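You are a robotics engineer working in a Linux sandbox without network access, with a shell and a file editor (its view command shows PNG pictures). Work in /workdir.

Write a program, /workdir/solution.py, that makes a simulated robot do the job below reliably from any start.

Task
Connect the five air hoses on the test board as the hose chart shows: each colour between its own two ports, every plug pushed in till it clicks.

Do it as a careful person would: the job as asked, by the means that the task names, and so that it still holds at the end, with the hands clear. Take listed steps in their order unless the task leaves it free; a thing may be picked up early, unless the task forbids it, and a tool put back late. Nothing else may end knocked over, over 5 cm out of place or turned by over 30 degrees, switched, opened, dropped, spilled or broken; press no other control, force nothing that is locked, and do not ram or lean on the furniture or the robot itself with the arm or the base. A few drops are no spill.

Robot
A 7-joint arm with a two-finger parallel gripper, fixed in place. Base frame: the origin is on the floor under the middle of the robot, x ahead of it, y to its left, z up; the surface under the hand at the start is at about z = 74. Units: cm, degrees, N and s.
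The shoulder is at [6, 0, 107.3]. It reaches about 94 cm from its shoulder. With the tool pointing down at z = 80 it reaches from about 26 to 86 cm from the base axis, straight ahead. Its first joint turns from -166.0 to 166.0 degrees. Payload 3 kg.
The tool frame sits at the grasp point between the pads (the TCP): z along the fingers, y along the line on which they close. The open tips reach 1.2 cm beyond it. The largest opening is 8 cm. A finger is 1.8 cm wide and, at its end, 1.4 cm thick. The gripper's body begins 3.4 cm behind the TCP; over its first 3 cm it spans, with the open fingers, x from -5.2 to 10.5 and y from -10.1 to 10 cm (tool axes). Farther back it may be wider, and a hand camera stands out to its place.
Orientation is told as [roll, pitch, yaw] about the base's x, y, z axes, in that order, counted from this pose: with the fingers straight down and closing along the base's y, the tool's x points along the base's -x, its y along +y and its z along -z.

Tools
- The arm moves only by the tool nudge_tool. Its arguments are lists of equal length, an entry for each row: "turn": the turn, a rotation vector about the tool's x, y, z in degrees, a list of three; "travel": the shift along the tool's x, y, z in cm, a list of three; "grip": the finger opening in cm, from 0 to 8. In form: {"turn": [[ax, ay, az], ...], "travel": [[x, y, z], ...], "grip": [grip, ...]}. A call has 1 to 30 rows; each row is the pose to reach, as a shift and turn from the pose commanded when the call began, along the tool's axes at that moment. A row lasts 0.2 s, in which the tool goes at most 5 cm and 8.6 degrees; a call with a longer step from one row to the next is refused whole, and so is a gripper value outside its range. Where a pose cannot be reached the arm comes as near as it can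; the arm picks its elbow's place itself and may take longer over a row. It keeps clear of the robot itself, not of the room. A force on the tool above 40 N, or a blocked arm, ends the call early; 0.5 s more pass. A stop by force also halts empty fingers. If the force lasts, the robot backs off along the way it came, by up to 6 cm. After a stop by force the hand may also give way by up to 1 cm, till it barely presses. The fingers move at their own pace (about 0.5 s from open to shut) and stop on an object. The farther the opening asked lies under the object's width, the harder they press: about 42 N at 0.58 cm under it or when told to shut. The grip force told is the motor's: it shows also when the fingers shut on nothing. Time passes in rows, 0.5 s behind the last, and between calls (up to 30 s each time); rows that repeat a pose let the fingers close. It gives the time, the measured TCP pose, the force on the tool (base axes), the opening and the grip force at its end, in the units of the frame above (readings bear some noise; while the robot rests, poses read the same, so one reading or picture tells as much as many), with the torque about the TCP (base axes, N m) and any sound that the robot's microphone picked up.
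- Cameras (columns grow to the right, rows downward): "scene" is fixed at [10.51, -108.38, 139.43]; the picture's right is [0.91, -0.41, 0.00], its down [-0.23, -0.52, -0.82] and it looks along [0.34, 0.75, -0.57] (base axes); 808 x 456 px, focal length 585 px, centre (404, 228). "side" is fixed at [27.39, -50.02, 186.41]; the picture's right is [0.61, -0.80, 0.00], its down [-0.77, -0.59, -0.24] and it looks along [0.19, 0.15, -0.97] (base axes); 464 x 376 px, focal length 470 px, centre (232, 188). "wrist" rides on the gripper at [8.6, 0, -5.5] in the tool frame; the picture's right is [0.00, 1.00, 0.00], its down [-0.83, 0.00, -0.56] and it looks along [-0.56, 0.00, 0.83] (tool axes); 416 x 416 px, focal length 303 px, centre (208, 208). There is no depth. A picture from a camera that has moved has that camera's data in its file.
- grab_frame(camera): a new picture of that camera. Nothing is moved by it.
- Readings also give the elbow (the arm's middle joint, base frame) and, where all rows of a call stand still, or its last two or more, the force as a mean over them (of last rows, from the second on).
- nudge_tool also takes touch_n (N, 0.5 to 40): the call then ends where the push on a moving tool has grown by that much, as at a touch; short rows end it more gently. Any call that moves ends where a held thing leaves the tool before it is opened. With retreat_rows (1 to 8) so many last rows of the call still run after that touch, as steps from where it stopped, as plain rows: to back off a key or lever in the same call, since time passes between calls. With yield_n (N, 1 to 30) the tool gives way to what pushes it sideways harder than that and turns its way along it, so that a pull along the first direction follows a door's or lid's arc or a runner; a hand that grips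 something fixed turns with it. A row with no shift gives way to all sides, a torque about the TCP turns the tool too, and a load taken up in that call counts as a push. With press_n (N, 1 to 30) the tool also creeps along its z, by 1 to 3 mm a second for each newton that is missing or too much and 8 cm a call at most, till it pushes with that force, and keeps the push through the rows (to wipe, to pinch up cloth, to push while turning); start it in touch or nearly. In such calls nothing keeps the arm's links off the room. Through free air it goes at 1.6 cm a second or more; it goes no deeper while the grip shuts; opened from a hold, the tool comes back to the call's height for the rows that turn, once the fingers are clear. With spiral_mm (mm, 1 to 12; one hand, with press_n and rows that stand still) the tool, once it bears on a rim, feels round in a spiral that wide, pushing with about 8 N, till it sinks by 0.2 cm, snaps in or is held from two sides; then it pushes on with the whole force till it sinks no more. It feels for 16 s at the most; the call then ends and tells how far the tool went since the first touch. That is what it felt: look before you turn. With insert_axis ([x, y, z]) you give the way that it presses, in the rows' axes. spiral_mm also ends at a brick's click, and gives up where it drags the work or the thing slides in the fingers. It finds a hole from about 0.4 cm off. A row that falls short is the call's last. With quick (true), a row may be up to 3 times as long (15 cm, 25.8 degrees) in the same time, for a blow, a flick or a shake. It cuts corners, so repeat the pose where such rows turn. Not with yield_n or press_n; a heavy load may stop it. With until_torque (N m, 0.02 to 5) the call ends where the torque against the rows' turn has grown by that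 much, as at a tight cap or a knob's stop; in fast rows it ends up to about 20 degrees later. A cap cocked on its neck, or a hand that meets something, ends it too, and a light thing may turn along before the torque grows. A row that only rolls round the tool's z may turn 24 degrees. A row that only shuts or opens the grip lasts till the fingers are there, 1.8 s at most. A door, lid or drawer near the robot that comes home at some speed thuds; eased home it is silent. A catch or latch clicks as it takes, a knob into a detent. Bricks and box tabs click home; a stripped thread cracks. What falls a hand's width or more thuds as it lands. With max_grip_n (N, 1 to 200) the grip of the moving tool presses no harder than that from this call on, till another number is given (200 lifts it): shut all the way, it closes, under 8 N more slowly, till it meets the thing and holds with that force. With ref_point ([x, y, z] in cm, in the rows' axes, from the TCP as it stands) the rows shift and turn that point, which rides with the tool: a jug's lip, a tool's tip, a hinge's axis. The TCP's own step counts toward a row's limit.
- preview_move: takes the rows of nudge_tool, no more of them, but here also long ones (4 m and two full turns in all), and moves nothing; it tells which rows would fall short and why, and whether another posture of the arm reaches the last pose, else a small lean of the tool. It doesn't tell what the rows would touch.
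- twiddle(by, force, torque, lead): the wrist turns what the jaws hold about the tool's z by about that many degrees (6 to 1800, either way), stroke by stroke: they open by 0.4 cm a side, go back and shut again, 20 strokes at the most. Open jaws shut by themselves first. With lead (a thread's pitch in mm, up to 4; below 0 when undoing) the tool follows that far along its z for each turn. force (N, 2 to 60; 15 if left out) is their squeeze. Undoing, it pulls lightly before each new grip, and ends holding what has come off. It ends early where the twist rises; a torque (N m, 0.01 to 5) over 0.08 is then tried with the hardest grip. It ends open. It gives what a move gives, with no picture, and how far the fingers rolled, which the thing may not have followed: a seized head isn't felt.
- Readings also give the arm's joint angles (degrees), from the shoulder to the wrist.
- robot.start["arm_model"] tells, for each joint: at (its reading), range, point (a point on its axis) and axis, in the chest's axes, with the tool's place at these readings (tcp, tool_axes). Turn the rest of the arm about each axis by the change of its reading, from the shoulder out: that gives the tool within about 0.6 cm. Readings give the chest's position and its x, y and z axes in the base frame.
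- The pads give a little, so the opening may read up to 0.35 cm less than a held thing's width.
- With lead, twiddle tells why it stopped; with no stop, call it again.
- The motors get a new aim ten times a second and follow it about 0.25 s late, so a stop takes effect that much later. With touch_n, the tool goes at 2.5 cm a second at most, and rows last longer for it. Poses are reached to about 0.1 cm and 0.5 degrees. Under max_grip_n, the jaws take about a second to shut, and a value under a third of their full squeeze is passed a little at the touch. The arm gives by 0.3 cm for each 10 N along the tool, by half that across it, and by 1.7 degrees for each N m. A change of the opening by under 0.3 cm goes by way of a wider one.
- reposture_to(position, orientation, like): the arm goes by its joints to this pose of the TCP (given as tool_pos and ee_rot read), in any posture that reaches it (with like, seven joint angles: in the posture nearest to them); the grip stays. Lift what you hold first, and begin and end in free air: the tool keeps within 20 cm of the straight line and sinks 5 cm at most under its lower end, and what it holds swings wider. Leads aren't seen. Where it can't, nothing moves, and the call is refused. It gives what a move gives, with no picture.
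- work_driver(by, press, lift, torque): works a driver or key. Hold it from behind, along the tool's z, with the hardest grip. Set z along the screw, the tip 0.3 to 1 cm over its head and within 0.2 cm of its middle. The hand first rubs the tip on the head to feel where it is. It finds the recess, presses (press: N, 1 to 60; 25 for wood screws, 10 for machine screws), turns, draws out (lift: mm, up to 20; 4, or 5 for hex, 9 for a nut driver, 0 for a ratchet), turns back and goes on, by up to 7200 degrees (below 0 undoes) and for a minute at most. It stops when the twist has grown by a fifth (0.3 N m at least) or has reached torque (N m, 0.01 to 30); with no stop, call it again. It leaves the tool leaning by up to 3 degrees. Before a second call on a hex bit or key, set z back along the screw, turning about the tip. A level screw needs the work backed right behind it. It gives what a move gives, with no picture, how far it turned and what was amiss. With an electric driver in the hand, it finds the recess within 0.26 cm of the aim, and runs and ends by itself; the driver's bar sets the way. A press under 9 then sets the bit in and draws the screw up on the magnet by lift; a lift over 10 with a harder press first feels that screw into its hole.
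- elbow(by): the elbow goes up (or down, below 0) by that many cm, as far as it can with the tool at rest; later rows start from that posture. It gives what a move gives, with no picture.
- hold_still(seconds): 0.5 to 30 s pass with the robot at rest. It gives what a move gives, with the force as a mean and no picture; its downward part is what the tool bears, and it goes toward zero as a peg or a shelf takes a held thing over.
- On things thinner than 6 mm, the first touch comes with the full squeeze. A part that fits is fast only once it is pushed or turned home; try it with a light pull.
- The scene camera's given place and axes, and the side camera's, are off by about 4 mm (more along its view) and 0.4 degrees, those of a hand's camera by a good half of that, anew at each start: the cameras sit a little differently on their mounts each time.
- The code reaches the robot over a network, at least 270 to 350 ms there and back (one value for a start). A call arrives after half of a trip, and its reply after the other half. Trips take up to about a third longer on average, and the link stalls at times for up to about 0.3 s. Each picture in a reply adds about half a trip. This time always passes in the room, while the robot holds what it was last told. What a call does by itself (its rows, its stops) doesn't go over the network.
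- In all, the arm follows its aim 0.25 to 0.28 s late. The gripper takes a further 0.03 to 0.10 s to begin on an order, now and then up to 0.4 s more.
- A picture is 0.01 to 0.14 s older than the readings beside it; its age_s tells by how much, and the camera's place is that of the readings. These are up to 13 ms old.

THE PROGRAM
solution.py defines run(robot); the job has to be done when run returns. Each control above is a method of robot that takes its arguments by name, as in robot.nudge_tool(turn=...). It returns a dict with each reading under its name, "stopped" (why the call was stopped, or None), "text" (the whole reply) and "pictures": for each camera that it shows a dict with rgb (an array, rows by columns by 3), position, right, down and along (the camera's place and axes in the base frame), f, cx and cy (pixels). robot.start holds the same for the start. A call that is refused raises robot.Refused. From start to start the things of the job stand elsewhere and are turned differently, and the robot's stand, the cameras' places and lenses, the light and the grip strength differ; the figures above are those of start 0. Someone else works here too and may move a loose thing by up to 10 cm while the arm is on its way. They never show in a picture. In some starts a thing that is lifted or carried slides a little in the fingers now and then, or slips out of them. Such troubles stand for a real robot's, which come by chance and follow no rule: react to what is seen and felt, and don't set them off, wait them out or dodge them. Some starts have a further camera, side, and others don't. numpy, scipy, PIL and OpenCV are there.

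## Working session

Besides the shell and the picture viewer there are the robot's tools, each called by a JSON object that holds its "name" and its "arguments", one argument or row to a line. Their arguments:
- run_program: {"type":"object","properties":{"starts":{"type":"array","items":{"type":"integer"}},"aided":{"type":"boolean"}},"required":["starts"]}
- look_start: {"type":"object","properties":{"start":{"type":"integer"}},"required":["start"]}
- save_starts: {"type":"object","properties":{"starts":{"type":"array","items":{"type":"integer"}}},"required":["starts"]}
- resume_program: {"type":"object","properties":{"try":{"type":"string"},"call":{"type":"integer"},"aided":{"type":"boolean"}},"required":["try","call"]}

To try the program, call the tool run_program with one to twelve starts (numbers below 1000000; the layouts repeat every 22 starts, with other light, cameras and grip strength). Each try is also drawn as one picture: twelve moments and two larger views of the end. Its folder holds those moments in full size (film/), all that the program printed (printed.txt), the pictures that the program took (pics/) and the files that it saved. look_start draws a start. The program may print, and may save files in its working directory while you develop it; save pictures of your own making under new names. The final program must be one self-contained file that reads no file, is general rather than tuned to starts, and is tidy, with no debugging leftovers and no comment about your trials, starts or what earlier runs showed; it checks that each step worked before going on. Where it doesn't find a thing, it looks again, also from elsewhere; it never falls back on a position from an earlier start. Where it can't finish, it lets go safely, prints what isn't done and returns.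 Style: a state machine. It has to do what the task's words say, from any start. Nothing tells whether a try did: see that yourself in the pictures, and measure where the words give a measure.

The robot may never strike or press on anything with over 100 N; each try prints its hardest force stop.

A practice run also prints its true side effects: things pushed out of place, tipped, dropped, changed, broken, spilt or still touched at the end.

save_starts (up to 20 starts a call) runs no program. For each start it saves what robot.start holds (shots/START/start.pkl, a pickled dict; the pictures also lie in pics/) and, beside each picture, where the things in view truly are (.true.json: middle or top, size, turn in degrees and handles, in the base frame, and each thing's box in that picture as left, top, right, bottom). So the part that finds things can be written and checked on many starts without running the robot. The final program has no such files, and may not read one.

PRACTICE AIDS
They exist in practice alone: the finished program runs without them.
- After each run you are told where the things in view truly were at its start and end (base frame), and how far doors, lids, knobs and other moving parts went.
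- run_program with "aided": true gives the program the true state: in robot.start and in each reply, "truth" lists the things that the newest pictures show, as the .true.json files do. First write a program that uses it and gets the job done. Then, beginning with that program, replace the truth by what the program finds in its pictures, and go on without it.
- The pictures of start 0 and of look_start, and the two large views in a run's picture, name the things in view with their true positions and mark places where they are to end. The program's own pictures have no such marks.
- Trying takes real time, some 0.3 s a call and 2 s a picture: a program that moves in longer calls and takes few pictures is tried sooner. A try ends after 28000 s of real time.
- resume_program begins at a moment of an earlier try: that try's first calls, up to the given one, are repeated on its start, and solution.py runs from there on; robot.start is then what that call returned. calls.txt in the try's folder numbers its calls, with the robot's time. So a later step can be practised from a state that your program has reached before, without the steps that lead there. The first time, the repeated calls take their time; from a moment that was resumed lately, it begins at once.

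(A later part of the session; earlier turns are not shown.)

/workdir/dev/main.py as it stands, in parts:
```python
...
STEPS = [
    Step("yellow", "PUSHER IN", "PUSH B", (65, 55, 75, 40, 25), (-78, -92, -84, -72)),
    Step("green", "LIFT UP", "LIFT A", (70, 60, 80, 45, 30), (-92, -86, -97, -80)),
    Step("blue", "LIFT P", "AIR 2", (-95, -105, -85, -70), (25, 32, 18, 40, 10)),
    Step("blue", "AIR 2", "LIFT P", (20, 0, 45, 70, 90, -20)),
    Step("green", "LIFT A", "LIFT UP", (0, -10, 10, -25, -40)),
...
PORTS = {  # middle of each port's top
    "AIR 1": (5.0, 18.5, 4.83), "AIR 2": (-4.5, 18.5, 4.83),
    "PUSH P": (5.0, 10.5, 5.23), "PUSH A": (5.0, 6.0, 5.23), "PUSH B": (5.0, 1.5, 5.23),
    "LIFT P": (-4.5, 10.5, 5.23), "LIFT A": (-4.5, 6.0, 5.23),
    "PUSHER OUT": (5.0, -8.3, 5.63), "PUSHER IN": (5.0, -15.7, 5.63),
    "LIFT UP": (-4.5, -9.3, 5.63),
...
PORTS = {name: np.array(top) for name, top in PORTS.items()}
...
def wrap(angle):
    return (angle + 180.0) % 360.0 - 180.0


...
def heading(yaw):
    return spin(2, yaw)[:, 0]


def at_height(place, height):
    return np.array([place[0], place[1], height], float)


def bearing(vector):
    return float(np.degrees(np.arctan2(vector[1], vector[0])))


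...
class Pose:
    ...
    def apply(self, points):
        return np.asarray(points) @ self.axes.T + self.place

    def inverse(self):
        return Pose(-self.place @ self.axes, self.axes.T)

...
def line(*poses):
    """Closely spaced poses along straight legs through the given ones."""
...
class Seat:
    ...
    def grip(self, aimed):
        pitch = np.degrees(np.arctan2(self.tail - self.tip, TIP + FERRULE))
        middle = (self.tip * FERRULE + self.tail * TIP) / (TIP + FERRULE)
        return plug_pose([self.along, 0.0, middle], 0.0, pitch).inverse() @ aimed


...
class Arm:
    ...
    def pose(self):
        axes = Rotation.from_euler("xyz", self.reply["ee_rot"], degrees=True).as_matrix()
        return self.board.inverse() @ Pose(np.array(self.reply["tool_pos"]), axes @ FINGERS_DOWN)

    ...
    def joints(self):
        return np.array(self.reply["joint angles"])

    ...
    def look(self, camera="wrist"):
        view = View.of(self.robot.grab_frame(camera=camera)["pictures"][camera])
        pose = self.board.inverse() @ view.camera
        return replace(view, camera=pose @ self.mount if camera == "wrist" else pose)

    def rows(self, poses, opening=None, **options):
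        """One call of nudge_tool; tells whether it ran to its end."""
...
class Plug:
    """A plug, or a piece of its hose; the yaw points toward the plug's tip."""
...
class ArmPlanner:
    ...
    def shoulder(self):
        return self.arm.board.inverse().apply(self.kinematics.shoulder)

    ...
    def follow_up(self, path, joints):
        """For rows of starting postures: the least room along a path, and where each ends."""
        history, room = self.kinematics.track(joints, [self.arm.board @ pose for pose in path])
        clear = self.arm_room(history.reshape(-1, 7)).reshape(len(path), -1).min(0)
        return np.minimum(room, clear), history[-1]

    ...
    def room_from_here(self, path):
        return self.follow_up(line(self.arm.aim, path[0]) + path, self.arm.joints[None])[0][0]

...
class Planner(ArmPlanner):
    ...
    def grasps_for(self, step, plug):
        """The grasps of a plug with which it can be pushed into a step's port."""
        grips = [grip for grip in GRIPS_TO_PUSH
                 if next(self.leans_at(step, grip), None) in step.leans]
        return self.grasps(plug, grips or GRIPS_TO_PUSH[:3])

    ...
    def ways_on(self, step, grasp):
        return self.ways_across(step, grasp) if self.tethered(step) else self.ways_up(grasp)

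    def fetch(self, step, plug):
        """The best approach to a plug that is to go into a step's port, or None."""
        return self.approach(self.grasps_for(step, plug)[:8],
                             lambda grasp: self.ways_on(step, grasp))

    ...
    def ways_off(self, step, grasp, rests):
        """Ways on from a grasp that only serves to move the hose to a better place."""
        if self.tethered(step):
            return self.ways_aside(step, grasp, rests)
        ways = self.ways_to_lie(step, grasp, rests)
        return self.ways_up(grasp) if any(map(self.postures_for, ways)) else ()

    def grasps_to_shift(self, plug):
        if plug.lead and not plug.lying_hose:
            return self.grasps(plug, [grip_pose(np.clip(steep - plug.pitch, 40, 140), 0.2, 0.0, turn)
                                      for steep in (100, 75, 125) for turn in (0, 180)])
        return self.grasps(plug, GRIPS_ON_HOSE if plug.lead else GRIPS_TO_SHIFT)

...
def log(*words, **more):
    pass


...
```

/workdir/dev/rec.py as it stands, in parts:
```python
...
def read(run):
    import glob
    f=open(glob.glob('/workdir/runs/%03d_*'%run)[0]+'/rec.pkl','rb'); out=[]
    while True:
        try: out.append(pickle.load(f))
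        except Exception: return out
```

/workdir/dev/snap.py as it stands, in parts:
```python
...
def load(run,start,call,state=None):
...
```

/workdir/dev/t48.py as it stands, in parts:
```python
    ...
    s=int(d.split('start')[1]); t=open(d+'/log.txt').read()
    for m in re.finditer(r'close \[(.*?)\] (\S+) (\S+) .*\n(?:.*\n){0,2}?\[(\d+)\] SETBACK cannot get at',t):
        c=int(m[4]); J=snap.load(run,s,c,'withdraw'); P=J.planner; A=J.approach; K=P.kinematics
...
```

```bash
cd /workdir/dev; export OMP_NUM_THREADS=1; cat why.py; cat > t57.py <<'E'
import snap,dbg,sys,re
from main import *
np.set_printoptions(suppress=True,precision=0,linewidth=190)
for s,c in ((146,346),(146,363),(148,299),(139,348),(145,268),(144,None),(139,None)):
    t=open('/workdir/runs/039_start%d/log.txt'%s).read()
    if c is None: c=int(re.search(r'\[(\d+)\] SETBACK cannot',t)[1])-1
    J=snap.load(39,s,c,'inspect'); L=dbg.load(39,s); P=J.planner; a=J.arm; ap=J.approach
    m=re.search(r'\[%d\]   close \[(.*?)\] (\S+) (\S+)'%c,t); plug=replace(ap.grasp.plug,place=np.array(m[1].split(),float),yaw=float(m[2]),pitch=float(m[3]))
    _,pred=P.follow_up(ap.legs[0]+ap.legs[1],ap.joints[None])
    k=c
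    while 'tool_pos' not in L[k][2] or L[k][0]=='grab_frame': k-=1
    a.reply=L[k][2]; a.aim=a.pose
    print(s,c,J.step.port,'shift' if J.rests else '','far',ap.grasp.plug.place.round(1).tolist(),round(ap.grasp.plug.yaw),round(ap.grasp.plug.pitch),'close',round(plug.yaw),round(plug.pitch),'\n  top',ap.joints,'pred',pred[0],'real',a.joints)
    for name,pl in (('far',ap.grasp.plug),('close',plug)):
      gs=P.grasps_to_shift(pl) if J.rests else P.grasps_for(J.step,pl); row=[]
      for g in gs[:6]:
        ways=P.ways_off(J.step,g,J.rests) if J.rests else P.ways_on(J.step,g)
        row.append('%.0f:%.0f/%s'%(g.cost,P.room_from_here(line(g.hover,g.pose)),','.join('%.0f'%P.room_from_here(line(g.hover,g.pose)+w) for w in islice(ways,4))))
      print('  ',name,' '.join(row))
E
python t57.py
```

```text
"""why.py run start call [state]: why each grasp of the candidates fails"""
import snap,sys
from main import *
np.set_printoptions(suppress=True,precision=0,linewidth=200)
def why(J,plug,n=8):
    P=J.planner; st=J.step; K=P.kinematics
    G=P.grasps_for(st,plug); print(plug,round(plug.yaw),round(plug.pitch),'shoulder',P.shoulder,len(G),'grasps')
    for g in G[:n]:
        j=K.postures(J.arm.board@g.pose); ar=P.arm_room(j) if len(j) else np.zeros(0); ok=P.postures(g.pose); o=[]
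        for _,w in zip(range(6),P.ways_on(st,g)):
            if len(ok):
                h,room=K.track(ok,[J.arm.board@p for p in w]); cl=P.arm_room(h.reshape(-1,7)).reshape(len(w),-1); k=np.minimum(room,cl.min(0)).argmax()
                o.append('%d/%d@%d'%(max(room[k],-99),max(cl[:,k].min(),-99),cl[:,k].argmin()))
        print('  slant %d roll %d cost %d'%(np.degrees(np.arccos(g.grip.axes[0,2])),g.roll,g.cost),'ik',len(j),'best arm',ar.max().round() if len(j) else None,'ok',len(ok),o,'downs',len(list(P.ways_down(g))))
if __name__=='__main__':
    a=list(map(int,sys.argv[1:4])); J=snap.load(*a,sys.argv[4] if len(sys.argv)>4 else None); print(J.at,J.step.port)
    for p in J.candidates(): why(J,p)
146 346 PUSH P  far [17.5, 37.1, 0.6] 10 0 close 10 0 
  top [  12.   49.  108.  133.  -80.   53. -119.] pred [  36.   62.   62.  123. -122.   37.  -99.] real [  37.   61.   62.  123. -122.   36.  -98.]
   far 2:-17/-17,-17,-17,-17 5:-14/-14,-14,-14,-14 7:-3/-3,-3,-3,-3 8:9/9,9,9,9
   close 2:-21/-21,-21,-21,-21 5:-12/-12,-12,-12,-12 7:-3/-3,-3,-3,-3 8:0/0,0,0,0
146 363 PUSH P shift far [17.6, 37.1, 0.6] 10 0 close 10 0 
  top [ 119.  -11.   -9.  137.  -15.   25. -159.] pred [ 118.   36.  -24.  126.  -54.  -16. -122.] real [ 117.   35.  -24.  126.  -55.  -16. -122.]
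   far 0:-13/-96,-63,-13,-14 2:10/-6,-0 3:-5/ 5:-6/ 7:-7/ 8:-110/
   close 0:-13/-96,-64,-13,-14 2:10/1,-0 3:-5/ 5:-6/ 7:-6/ 8:-110/
148 299 PUSH P  far [19.7, 37.6, 0.6] 17 0 close 17 0 
  top [-31. -46.  45. 159.  87.  30. 109.] pred [-106.  -45.  118.  144.  149.   47.   55.] real [-107.  -44.  119.  144.  149.   46.   53.]
   far 2:8/-8,-20,-34,2 5:14/-9,-21,-34,0 7:15/-10,-21,-34,-1 8:15/-10,-22,-33,-3
   close 2:8/-8,-20,-34,2 5:14/-9,-21,-34,0 7:15/-10,-21,-33,-1 8:15/-10,-22,-33,-3
139 348 PUSH P  far [9.0, 43.6, 0.8] 58 3 close 57 8 
  top [-61. -59.  52. 153.  92.  88.  75.] pred [-80. -47. 110. 155. 137.  69.  45.] real [-85. -40. 113. 155. 135.  65.  41.]
   far 0:13/-9,-22,-34,0 2:13/-9,-22,-35,1 3:13/-8,-21,-35,3 5:13/-9,-22,-34,-0 7:13/-10,-22,-34,-1 8:13/-10,-22,-33,-2
   close 0:13/-10,-22,-35,-1 2:13/-9,-22,-35,0 5:13/-10,-22,-35,-1 7:13/-10,-22,-34,-2 8:13/-11,-22,-34,-2
145 268 PUSH P  far [22.0, 31.1, 0.9] -2 10 close -3 0 
  top [  64.  -14.  -52.  147.  -45.   23. -128.] pred [  24.   27.  -21.  141.  -27.  -13. -143.] real [  25.   27.  -23.  140.  -33.  -12. -138.]
   far 0:-2/-2,-2,-2,-2 2:-8/-8,-8,-8,-8 3:-13/-13,-13,-13,-13 5:-2/-2,-2,-2,-2 7:4/4,4,4,4 8:12/12,12,12,12
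   close 2:-20/-20,-20,-20,-20 5:-15/-15,-15,-15,-15 7:-10/-10,-10,-10,-10 8:-4/-4,-4,-4,-4
144 371 PUSH A  far [18.9, -26.9, 1.0] -59 18 close -55 9 
  top [  77.   48.  -66.  101.   42.   39. -167.] pred [  56.   61.  -45.   96.   56.   22. -180.] real [  53.   58.  -41.   97.   50.   19. -177.]
   far 0:1/1,1,1,1 2:-3/-3,-3,-3,-3 3:-7/-7,-7,-7,-7 5:2/2,2,2,2 7:8/8,8,8,8 8:11/11,11,8,11
   close 0:-10/-10,-10,-10,-10 2:-14/-14,-14,-14,-14 3:-18/-18,-18,-18,-18 5:-10/-10,-10,-10,-10 7:-4/-4,-4,-4,-4 8:2/2,2,2,2
139 103 LIFT P shift far [19.2, 32.9, 0.6] 98 0 close 97 0 
  top [-55. -25.  62. 144.   9.  48.  81.] pred [-120.  -31.  136.  135.   14.   26.   89.] real [-120.  -31.  136.  135.   15.   26.   88.]
   far 7:20/14,-97,14,3
   close 
```

```bash
cd /workdir/dev; export OMP_NUM_THREADS=1; cat > t58.py <<'E'
import re,glob,sys,numpy as np,snap
from main import *
part={s.port:s.partner for s in STEPS}; rows=[]
for d in sorted(sum([glob.glob('/workdir/runs/%03d_start*'%int(r)) for r in sys.argv[1:]],[])):
    run,s=map(int,re.findall(r'(\d+)_start(\d+)',d)[0])
    step=None; last=None; carried=None
    try: f=open(d+'/log.txt')
    except OSError: continue
    for l in f:
        m=re.search(r'\[(\d+)\] == (\w+) [\d.]+ (.*)',l)
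        if m:
            if m[3]!=step: last=carried=None
            step=m[3]
            if m[2]=='carry' and last: carried=int(m[1])
            if m[2] in('push','put_aside'): last=carried=None
        if 'SETBACK' in l and carried: last=carried=None
        m=re.search(r'close \[(.*?)\] (\S+) (\S+) \S+ (\S+) ',l)
        if m and step in('PUSH P','AIR 2','LIFT A','PUSH A','PUSH B'):
            v=np.array(m[1].split(),float)-PORTS[part[step]]; now=(bearing(v),wrap(float(m[2])-bearing(v)),np.linalg.norm(v[:2]),float(m[4]))
            if last and carried and now[3]==0:
                try:
                    J=snap.load(run,s,carried,'carry'); e=J.onward[-1]@J.held.grip.inverse(); w=e.apply([J.held.plug.lead,0,0])-PORTS[part[step]]
                    rows.append((step,run,s,*last,bearing(w),wrap(bearing(e.axes[:,0])-bearing(w)),*now[:3]))
                except Exception as x: pass
            last=now; carried=None
for r in sorted(rows): print('%-6s %d/%-3d from b%4d dy%4d d%2d lead%2d  aimed b%4d dy%3d  got b%4d dy%4d d%2d'%r)
E
python t58.py 27 28 29 30 35 36 37 39
```

```text
AIR 2  30/18  from b  45 dy  14 d17 lead 8  aimed b  34 dy  0  got b  42 dy   3 d26
AIR 2  30/18  from b  59 dy -13 d14 lead14  aimed b  50 dy  0  got b  58 dy 141 d 9
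AIR 2  35/128 from b   5 dy -37 d21 lead 0  aimed b   0 dy  0  got b  11 dy -35 d22
AIR 2  35/128 from b  40 dy -21 d26 lead 0  aimed b   0 dy  0  got b   5 dy -37 d21
AIR 2  37/114 from b  20 dy -42 d22 lead 0  aimed b  49 dy  0  got b  49 dy   0 d26
AIR 2  37/114 from b  49 dy   0 d26 lead 0  aimed b  65 dy  0  got b  63 dy  14 d25
AIR 2  37/114 from b  57 dy   6 d31 lead 0  aimed b  64 dy  0  got b  65 dy   5 d27
AIR 2  37/114 from b  63 dy  14 d25 lead 0  aimed b   0 dy  0  got b  21 dy -46 d22
AIR 2  37/114 from b  65 dy   5 d27 lead 0  aimed b   0 dy  0  got b  20 dy -37 d22
LIFT A 29/16  from b-149 dy -34 d13 lead14  aimed b -95 dy  0  got b -97 dy   6 d26
LIFT A 29/17  from b-149 dy -34 d12 lead14  aimed b -95 dy  0  got b -92 dy  14 d25
LIFT A 29/19  from b  15 dy  62 d18 lead 4  aimed b-110 dy  0  got b-109 dy  20 d24
LIFT A 29/20  from b  14 dy  52 d19 lead 0  aimed b-110 dy  0  got b-109 dy  10 d25
LIFT A 30/16  from b-117 dy -44 d24 lead 0  aimed b -95 dy  0  got b-104 dy -24 d24
LIFT A 30/16  from b-104 dy -24 d24 lead 0  aimed b -95 dy  0  got b -96 dy -22 d24
LIFT A 30/16  from b -96 dy -22 d24 lead 0  aimed b-110 dy  0  got b-109 dy -26 d23
LIFT A 30/16  from b -91 dy  -3 d19 lead 6  aimed b-110 dy  0  got b -94 dy  -7 d22
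LIFT A 30/18  from b  25 dy  59 d19 lead 4  aimed b-110 dy  0  got b-109 dy   4 d24
LIFT A 30/21  from b  24 dy  48 d21 lead 0  aimed b-110 dy  0  got b-114 dy -45 d18
PUSH A 29/19  from b -33 dy  53 d17 lead 6  aimed b-110 dy  0  got b-106 dy  -4 d27
PUSH A 29/20  from b -65 dy  34 d12 lead16  aimed b -95 dy  0  got b -87 dy  -2 d26
PUSH A 29/21  from b -29 dy  57 d16 lead 8  aimed b-110 dy  0  got b-110 dy -27 d27
PUSH A 30/16  from b  -9 dy  52 d14 lead10  aimed b-110 dy  0  got b-102 dy   0 d26
PUSH A 30/17  from b   7 dy  59 d11 lead 4  aimed b -95 dy  0  got b -92 dy -23 d26
PUSH A 30/18  from b -67 dy  55 d19 lead 0  aimed b -95 dy  0  got b -96 dy  29 d23
PUSH A 30/18  from b  20 dy  61 d15 lead 0  aimed b-110 dy  0  got b-109 dy -16 d20
PUSH A 35/126 from b -62 dy  16 d26 lead 0  aimed b -50 dy  0  got b -52 dy   0 d22
PUSH A 35/128 from b -66 dy  56 d19 lead 0  aimed b -95 dy  0  got b -96 dy  28 d23
PUSH A 36/112 from b -47 dy  44 d11 lead16  aimed b-109 dy  0  got b -93 dy  10 d25
PUSH A 36/116 from b -30 dy  28 d25 lead 0  aimed b -95 dy  0  got b -95 dy  15 d25
PUSH A 36/118 from b-116 dy   2 d17 lead 0  aimed b-110 dy  0  got b-105 dy   6 d17
PUSH A 36/118 from b-108 dy   7 d17 lead 0  aimed b-110 dy  0  got b-101 dy   7 d17
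PUSH A 36/118 from b-101 dy   9 d17 lead 0  aimed b-110 dy  0  got b-116 dy   2 d17
PUSH A 36/118 from b -50 dy  12 d12 lead 0  aimed b-110 dy  0  got b-108 dy   7 d17
PUSH A 36/121 from b -55 dy  23 d25 lead 0  aimed b-110 dy  0  got b-108 dy -17 d26
PUSH A 36/123 from b -12 dy  56 d18 lead 6  aimed b-110 dy  0  got b-108 dy  -3 d27
PUSH A 37/114 from b -92 dy -35 d24 lead 0  aimed b-110 dy  0  got b-106 dy -42 d22
PUSH A 37/114 from b -68 dy  15 d26 lead 0  aimed b -95 dy  0  got b -89 dy -27 d24
PUSH A 37/115 from b -46 dy  80 d10 lead 4  aimed b-110 dy  0  got b-108 dy  27 d25
PUSH A 37/118 from b -97 dy  70 d18 lead 6  aimed b-110 dy  0  got b-102 dy -60 d18
PUSH A 39/140 from b-106 dy -51 d24 lead 0  aimed b -95 dy  0  got b -96 dy  -9 d24
PUSH A 39/140 from b -70 dy  13 d27 lead 0  aimed b-109 dy  0  got b-106 dy -51 d24
PUSH A 39/142 from b -75 dy  62 d19 lead 0  aimed b-110 dy  0  got b-109 dy  18 d25
PUSH A 39/144 from b -43 dy  41 d22 lead 0  aimed b -50 dy  0  got b -53 dy  -1 d23
PUSH A 39/145 from b -19 dy  54 d18 lead 6  aimed b-110 dy  0  got b-109 dy  -2 d26
PUSH B 29/19  from b  -3 dy  59 d15 lead 4  aimed b -95 dy  0  got b -92 dy -17 d26
PUSH B 29/21  from b  10 dy  31 d17 lead 4  aimed b -95 dy  0  got b -96 dy -22 d25
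PUSH B 30/21  from b -22 dy  31 d16 lead 8  aimed b -95 dy  0  got b -94 dy -10 d26
PUSH B 36/112 from b  64 dy  40 d16 lead10  aimed b -95 dy  0  got b -90 dy -49 d23
PUSH B 37/115 from b-134 dy -26 d11 lead 0  aimed b -95 dy  0  got b-104 dy -23 d12
PUSH B 37/115 from b -97 dy -30 d13 lead 0  aimed b -95 dy  0  got b-134 dy -26 d11
PUSH B 37/115 from b  18 dy  50 d 8 lead18  aimed b-110 dy  0  got b-115 dy -60 d 6
PUSH B 37/115 from b  27 dy -71 d11 lead 0  aimed b -95 dy  0  got b -56 dy -52 d10
PUSH B 39/140 from b  18 dy -60 d13 lead 8  aimed b-110 dy  0  got b-107 dy -19 d21
PUSH B 39/142 from b -53 dy  50 d18 lead 0  aimed b-110 dy  0  got b-110 dy  24 d24
PUSH P 29/18  from b  94 dy -12 d19 lead 8  aimed b  49 dy  0  got b  54 dy -20 d25
PUSH P 35/110 from b  61 dy -28 d25 lead 0  aimed b  19 dy  0  got b  26 dy -37 d22
PUSH P 35/126 from b  39 dy -33 d22 lead 0  aimed b  49 dy  0  got b  55 dy -33 d22
PUSH P 35/126 from b  46 dy -38 d22 lead 0  aimed b  35 dy  0  got b  39 dy -33 d22
PUSH P 35/126 from b  53 dy -42 d16 lead 6  aimed b  50 dy  0  got b  52 dy -33 d23
PUSH P 35/126 from b  65 dy -34 d17 lead 6  aimed b  34 dy  0  got b  41 dy -40 d21
PUSH P 35/126 from b  76 dy -34 d18 lead 8  aimed b  35 dy  0  got b  46 dy -38 d22
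PUSH P 35/129 from b  65 dy -38 d23 lead 0  aimed b  50 dy  0  got b  55 dy -35 d20
PUSH P 36/112 from b  54 dy -38 d22 lead 0  aimed b  34 dy  0  got b  50 dy -40 d21
PUSH P 36/112 from b  60 dy -33 d23 lead 0  aimed b  34 dy  0  got b  49 dy -40 d20
PUSH P 36/112 from b  68 dy -46 d14 lead 8  aimed b  49 dy  0  got b  55 dy -36 d22
PUSH P 36/112 from b  70 dy -54 d13 lead10  aimed b  80 dy  0  got b  76 dy -27 d24
PUSH P 36/116 from b  82 dy -33 d17 lead 8  aimed b  20 dy  0  got b  32 dy -41 d20
PUSH P 36/117 from b  53 dy -32 d24 lead 0  aimed b  80 dy  0  got b  81 dy -28 d25
PUSH P 36/117 from b  66 dy -25 d24 lead 0  aimed b  65 dy  0  got b  67 dy -26 d24
PUSH P 36/117 from b  67 dy -26 d25 lead 0  aimed b  79 dy  0  got b  80 dy -24 d25
PUSH P 36/117 from b  80 dy -25 d25 lead 0  aimed b  65 dy  0  got b  66 dy -25 d24
PUSH P 36/117 from b  84 dy -31 d24 lead 0  aimed b  65 dy  0  got b  67 dy -26 d25
PUSH P 36/120 from b  74 dy -40 d17 lead 8  aimed b   0 dy  0  got b  12 dy -50 d20
PUSH P 36/121 from b  51 dy -24 d25 lead 0  aimed b   0 dy  0  got b  15 dy -39 d19
PUSH P 36/123 from b  38 dy -38 d21 lead 0  aimed b  20 dy  0  got b  28 dy -42 d19
PUSH P 37/114 from b  65 dy -17 d17 lead 0  aimed b  50 dy  0  got b  63 dy -20 d16
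PUSH P 37/114 from b  71 dy -16 d18 lead 0  aimed b  50 dy  0  got b  65 dy -17 d17
PUSH P 37/114 from b  73 dy -15 d19 lead 0  aimed b  50 dy  0  got b  67 dy -18 d17
PUSH P 37/114 from b  85 dy -21 d20 lead 0  aimed b  50 dy  0  got b  71 dy -18 d18
PUSH P 37/123 from b  34 dy -44 d19 lead 0  aimed b  65 dy  0  got b  66 dy -23 d24
PUSH P 37/123 from b  38 dy -42 d20 lead 0  aimed b  20 dy  0  got b  38 dy -40 d21
PUSH P 37/123 from b  38 dy -40 d21 lead 0  aimed b  20 dy  0  got b  34 dy -44 d19
PUSH P 37/123 from b  55 dy -38 d23 lead 0  aimed b  20 dy  0  got b  38 dy -42 d20
PUSH P 37/123 from b  64 dy -57 d13 lead10  aimed b   0 dy  0  got b  11 dy -44 d18
PUSH P 39/139 from b  54 dy -39 d23 lead 0  aimed b  80 dy  0  got b  81 dy -26 d25
PUSH P 39/139 from b  68 dy -30 d23 lead 0  aimed b  79 dy  0  got b  81 dy -24 d25
PUSH P 39/139 from b  81 dy -26 d25 lead 0  aimed b  65 dy  0  got b  68 dy -30 d23
PUSH P 39/145 from b  34 dy -43 d20 lead 0  aimed b -20 dy  0  got b   6 dy -38 d20
PUSH P 39/145 from b  35 dy -38 d20 lead 0  aimed b  20 dy  0  got b  34 dy -43 d20
PUSH P 39/145 from b  36 dy -39 d21 lead 0  aimed b  20 dy  0  got b  35 dy -38 d20
PUSH P 39/145 from b  52 dy -34 d24 lead 0  aimed b  20 dy  0  got b  36 dy -39 d21
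PUSH P 39/146 from b  72 dy -54 d17 lead 8  aimed b   0 dy  0  got b  16 dy -42 d20
```

```bash
cd /workdir/dev; export OMP_NUM_THREADS=1; cat > t59.py <<'E'
import snap,sys,re,time,glob
from main import *
from multiprocessing import Pool
def one(d):
    run,s=map(int,re.findall(r'(\d+)_start(\d+)',d)[0])
    t=open(d+'/log.txt').read()
    m=re.search(r'\[(\d+)\] == inspect \S+ PUSH P',t)
    J=snap.load(run,s,int(m[1]),'inspect'); P=J.planner; st=J.step; top=PORTS['AIR 1']
    P.loose=[p for p in P.loose if p.colour!='blue']; J.room.hoses['blue'][:]=False
    row=''
    for b in range(-10,91,5):
        bow=np.clip(.52*wrap(b+240),-42,42); row+=' '
        for dy in (-8,0,8):
            pl=P.fetch(st,Plug('blue',at_height(top+(27.5-(bow/16)**2)*heading(b),.65),b+bow+dy,0))
            row+='.' if not pl else 'p' if pl.grasp.pinches else '#' if pl.cost<2 else '+'
    return '%-22s%s'%('%d L%d sh(%d,%d)'%(s,s%22,*P.shoulder[:2]),row)
if __name__=='__main__':
    print(' '*22+''.join(' %3d'%b for b in range(-10,91,5)))
    with Pool(2) as p:
        for r in p.imap(one,['/workdir/runs/039_start%d'%s for s in (139,143,145,148,138,140,142,147)]+['/workdir/runs/036_start%d'%s for s in (112,113,114)]+['/workdir/runs/035_start%d'%s for s in (110,111)]): print(r,flush=True)
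E
time python t59.py
```

```text
                       -10  -5   0   5  10  15  20  25  30  35  40  45  50  55  60  65  70  75  80  85  90
139 L7 sh(-30,24)      ... ... ... ... ..# .#+ ##+ ##. #+. #+. +.. ... ... ... ... ... ... ... .+. ... ...
143 L11 sh(-30,24)     ### ### ### ### ### ##+ ##+ ##. #+. #+. +.. ... ... ... ..+ ..+ ... .+. .++ ... +++
145 L13 sh(-30,24)     ### ### ### ### ### ##+ ##+ ##. #+. #+. +.. ... ... ... ... ... ... ... .+. ... ...
148 L16 sh(-30,34)     ... ... ##+ ##+ #+. #+. ++. +.. +.. +.. +.. +.+ +.+ .+# ++# +++ +#+ #++ ++. ... ..+
138 L6 sh(-42,10)      ### ### ### ### ### ### ### ### ### ### ##+ ### ### ### ### ### ### +## +## ... #++
140 L8 sh(-41,23)      ... ... ... ... ... ... ... ### ### #+# +++ +++ +++ +++ +++ ++# ++# ++# +#+ ... ++.
142 L10 sh(-41,23)     #.+ +.# ++# +#+ +## ### ### ### ### #+# +++ +++ +++ +++ +++ +++ ++# ++# +#+ ... ++.
147 L15 sh(-41,18)     ... +.. +.# +.# +.# +#+ .#+ ### #+# #++ #+# +++ ++# +++ +++ +++ ++# ++# +++ ... ++.
112 L2 sh(-30,19)      ### ### ### ### ### ### ### ##+ ##+ #+. ++. +.. +.. ... ..+ ... ..+ +++ +.+ ... +++
113 L3 sh(-42,-9)      +.. +.. #.. #.. #+. #++ #++ #++ ##+ ##+ ... ### ### ### ### ### ### ### ### ... #++
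114 L4 sh(-42,20)      ... ... ... ... ... ... .## ### ### ### ##+ #++ ++# +++ +++ ++# ++# ++# +#+ ... ++.
110 L0 sh(-30,29)      ### ### ### ##+ ##+ ##+ #+. #+. #.. +.. ... ... ... ..+ .++ ++. ... ++. .++ ... ++.
111 L1 sh(-42,0)       #.. #+. ##+ ##+ ### ### ### ### ### ### ### ### ### ### ### ... ### ... ### ... #++
real	3m1.112s
user	5m38.000s
sys	0m0.176s
```

```bash
cd /workdir; ls; ls dev
```

```text
dev
pics
runs
shots
solution.py
start0
v
__pycache__
ba0.py
board0.py
boards.pkl
build.sh
charts.pkl
close.pkl
close.py
dbg.py
dry.py
e1.py
e2.py
ed.py
exp1.py
fin.py
final.py
heldset.py
ikm.py
ins.pkl
ins.py
k1.py
k2.py
k3.py
kin0.py
lay.py
lays.pkl
lays.py
lg.py
lib0.py
main.py
mont.py
o1.txt
o2.txt
old
ortho.py
p1_geometry.py
p2_arm.py
p3_board.py
p4_plugs.py
p5_room.py
p6_plan.py
p7_job.py
pic.py
rec.py
res.py
resnap.py
scen.py
sheet.py
show.py
show3.sh
snap.py
sol_wrap.py
strip.py
syn.py
t1.py
t10.py
t11.py
t12.py
t13.py
t14.py
t15.py
t16.py
t17.py
t18.py
t19.py
t20.py
t21.py
t22.py
t23.py
t24.py
t25.py
t26.py
t27.py
t27_19.pkl
t27_21.pkl
t28.py
t3.py
t30.py
t31.py
t32.py
t33.py
t34.py
t35.py
t36.py
t37.py
t38.py
t39.py
t4.py
t40.py
t41.py
t42.py
t43.py
t44.py
t45.py
t46.py
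t47.py
t48.py
t49.py
t5.py
t50.py
t51.py
t52.py
t53.py
t54.py
t55.py
t56.py
t57.py
t58.py
t59.py
t6.py
t7.py
t8.py
t9.py
why.py
wrap.py
```

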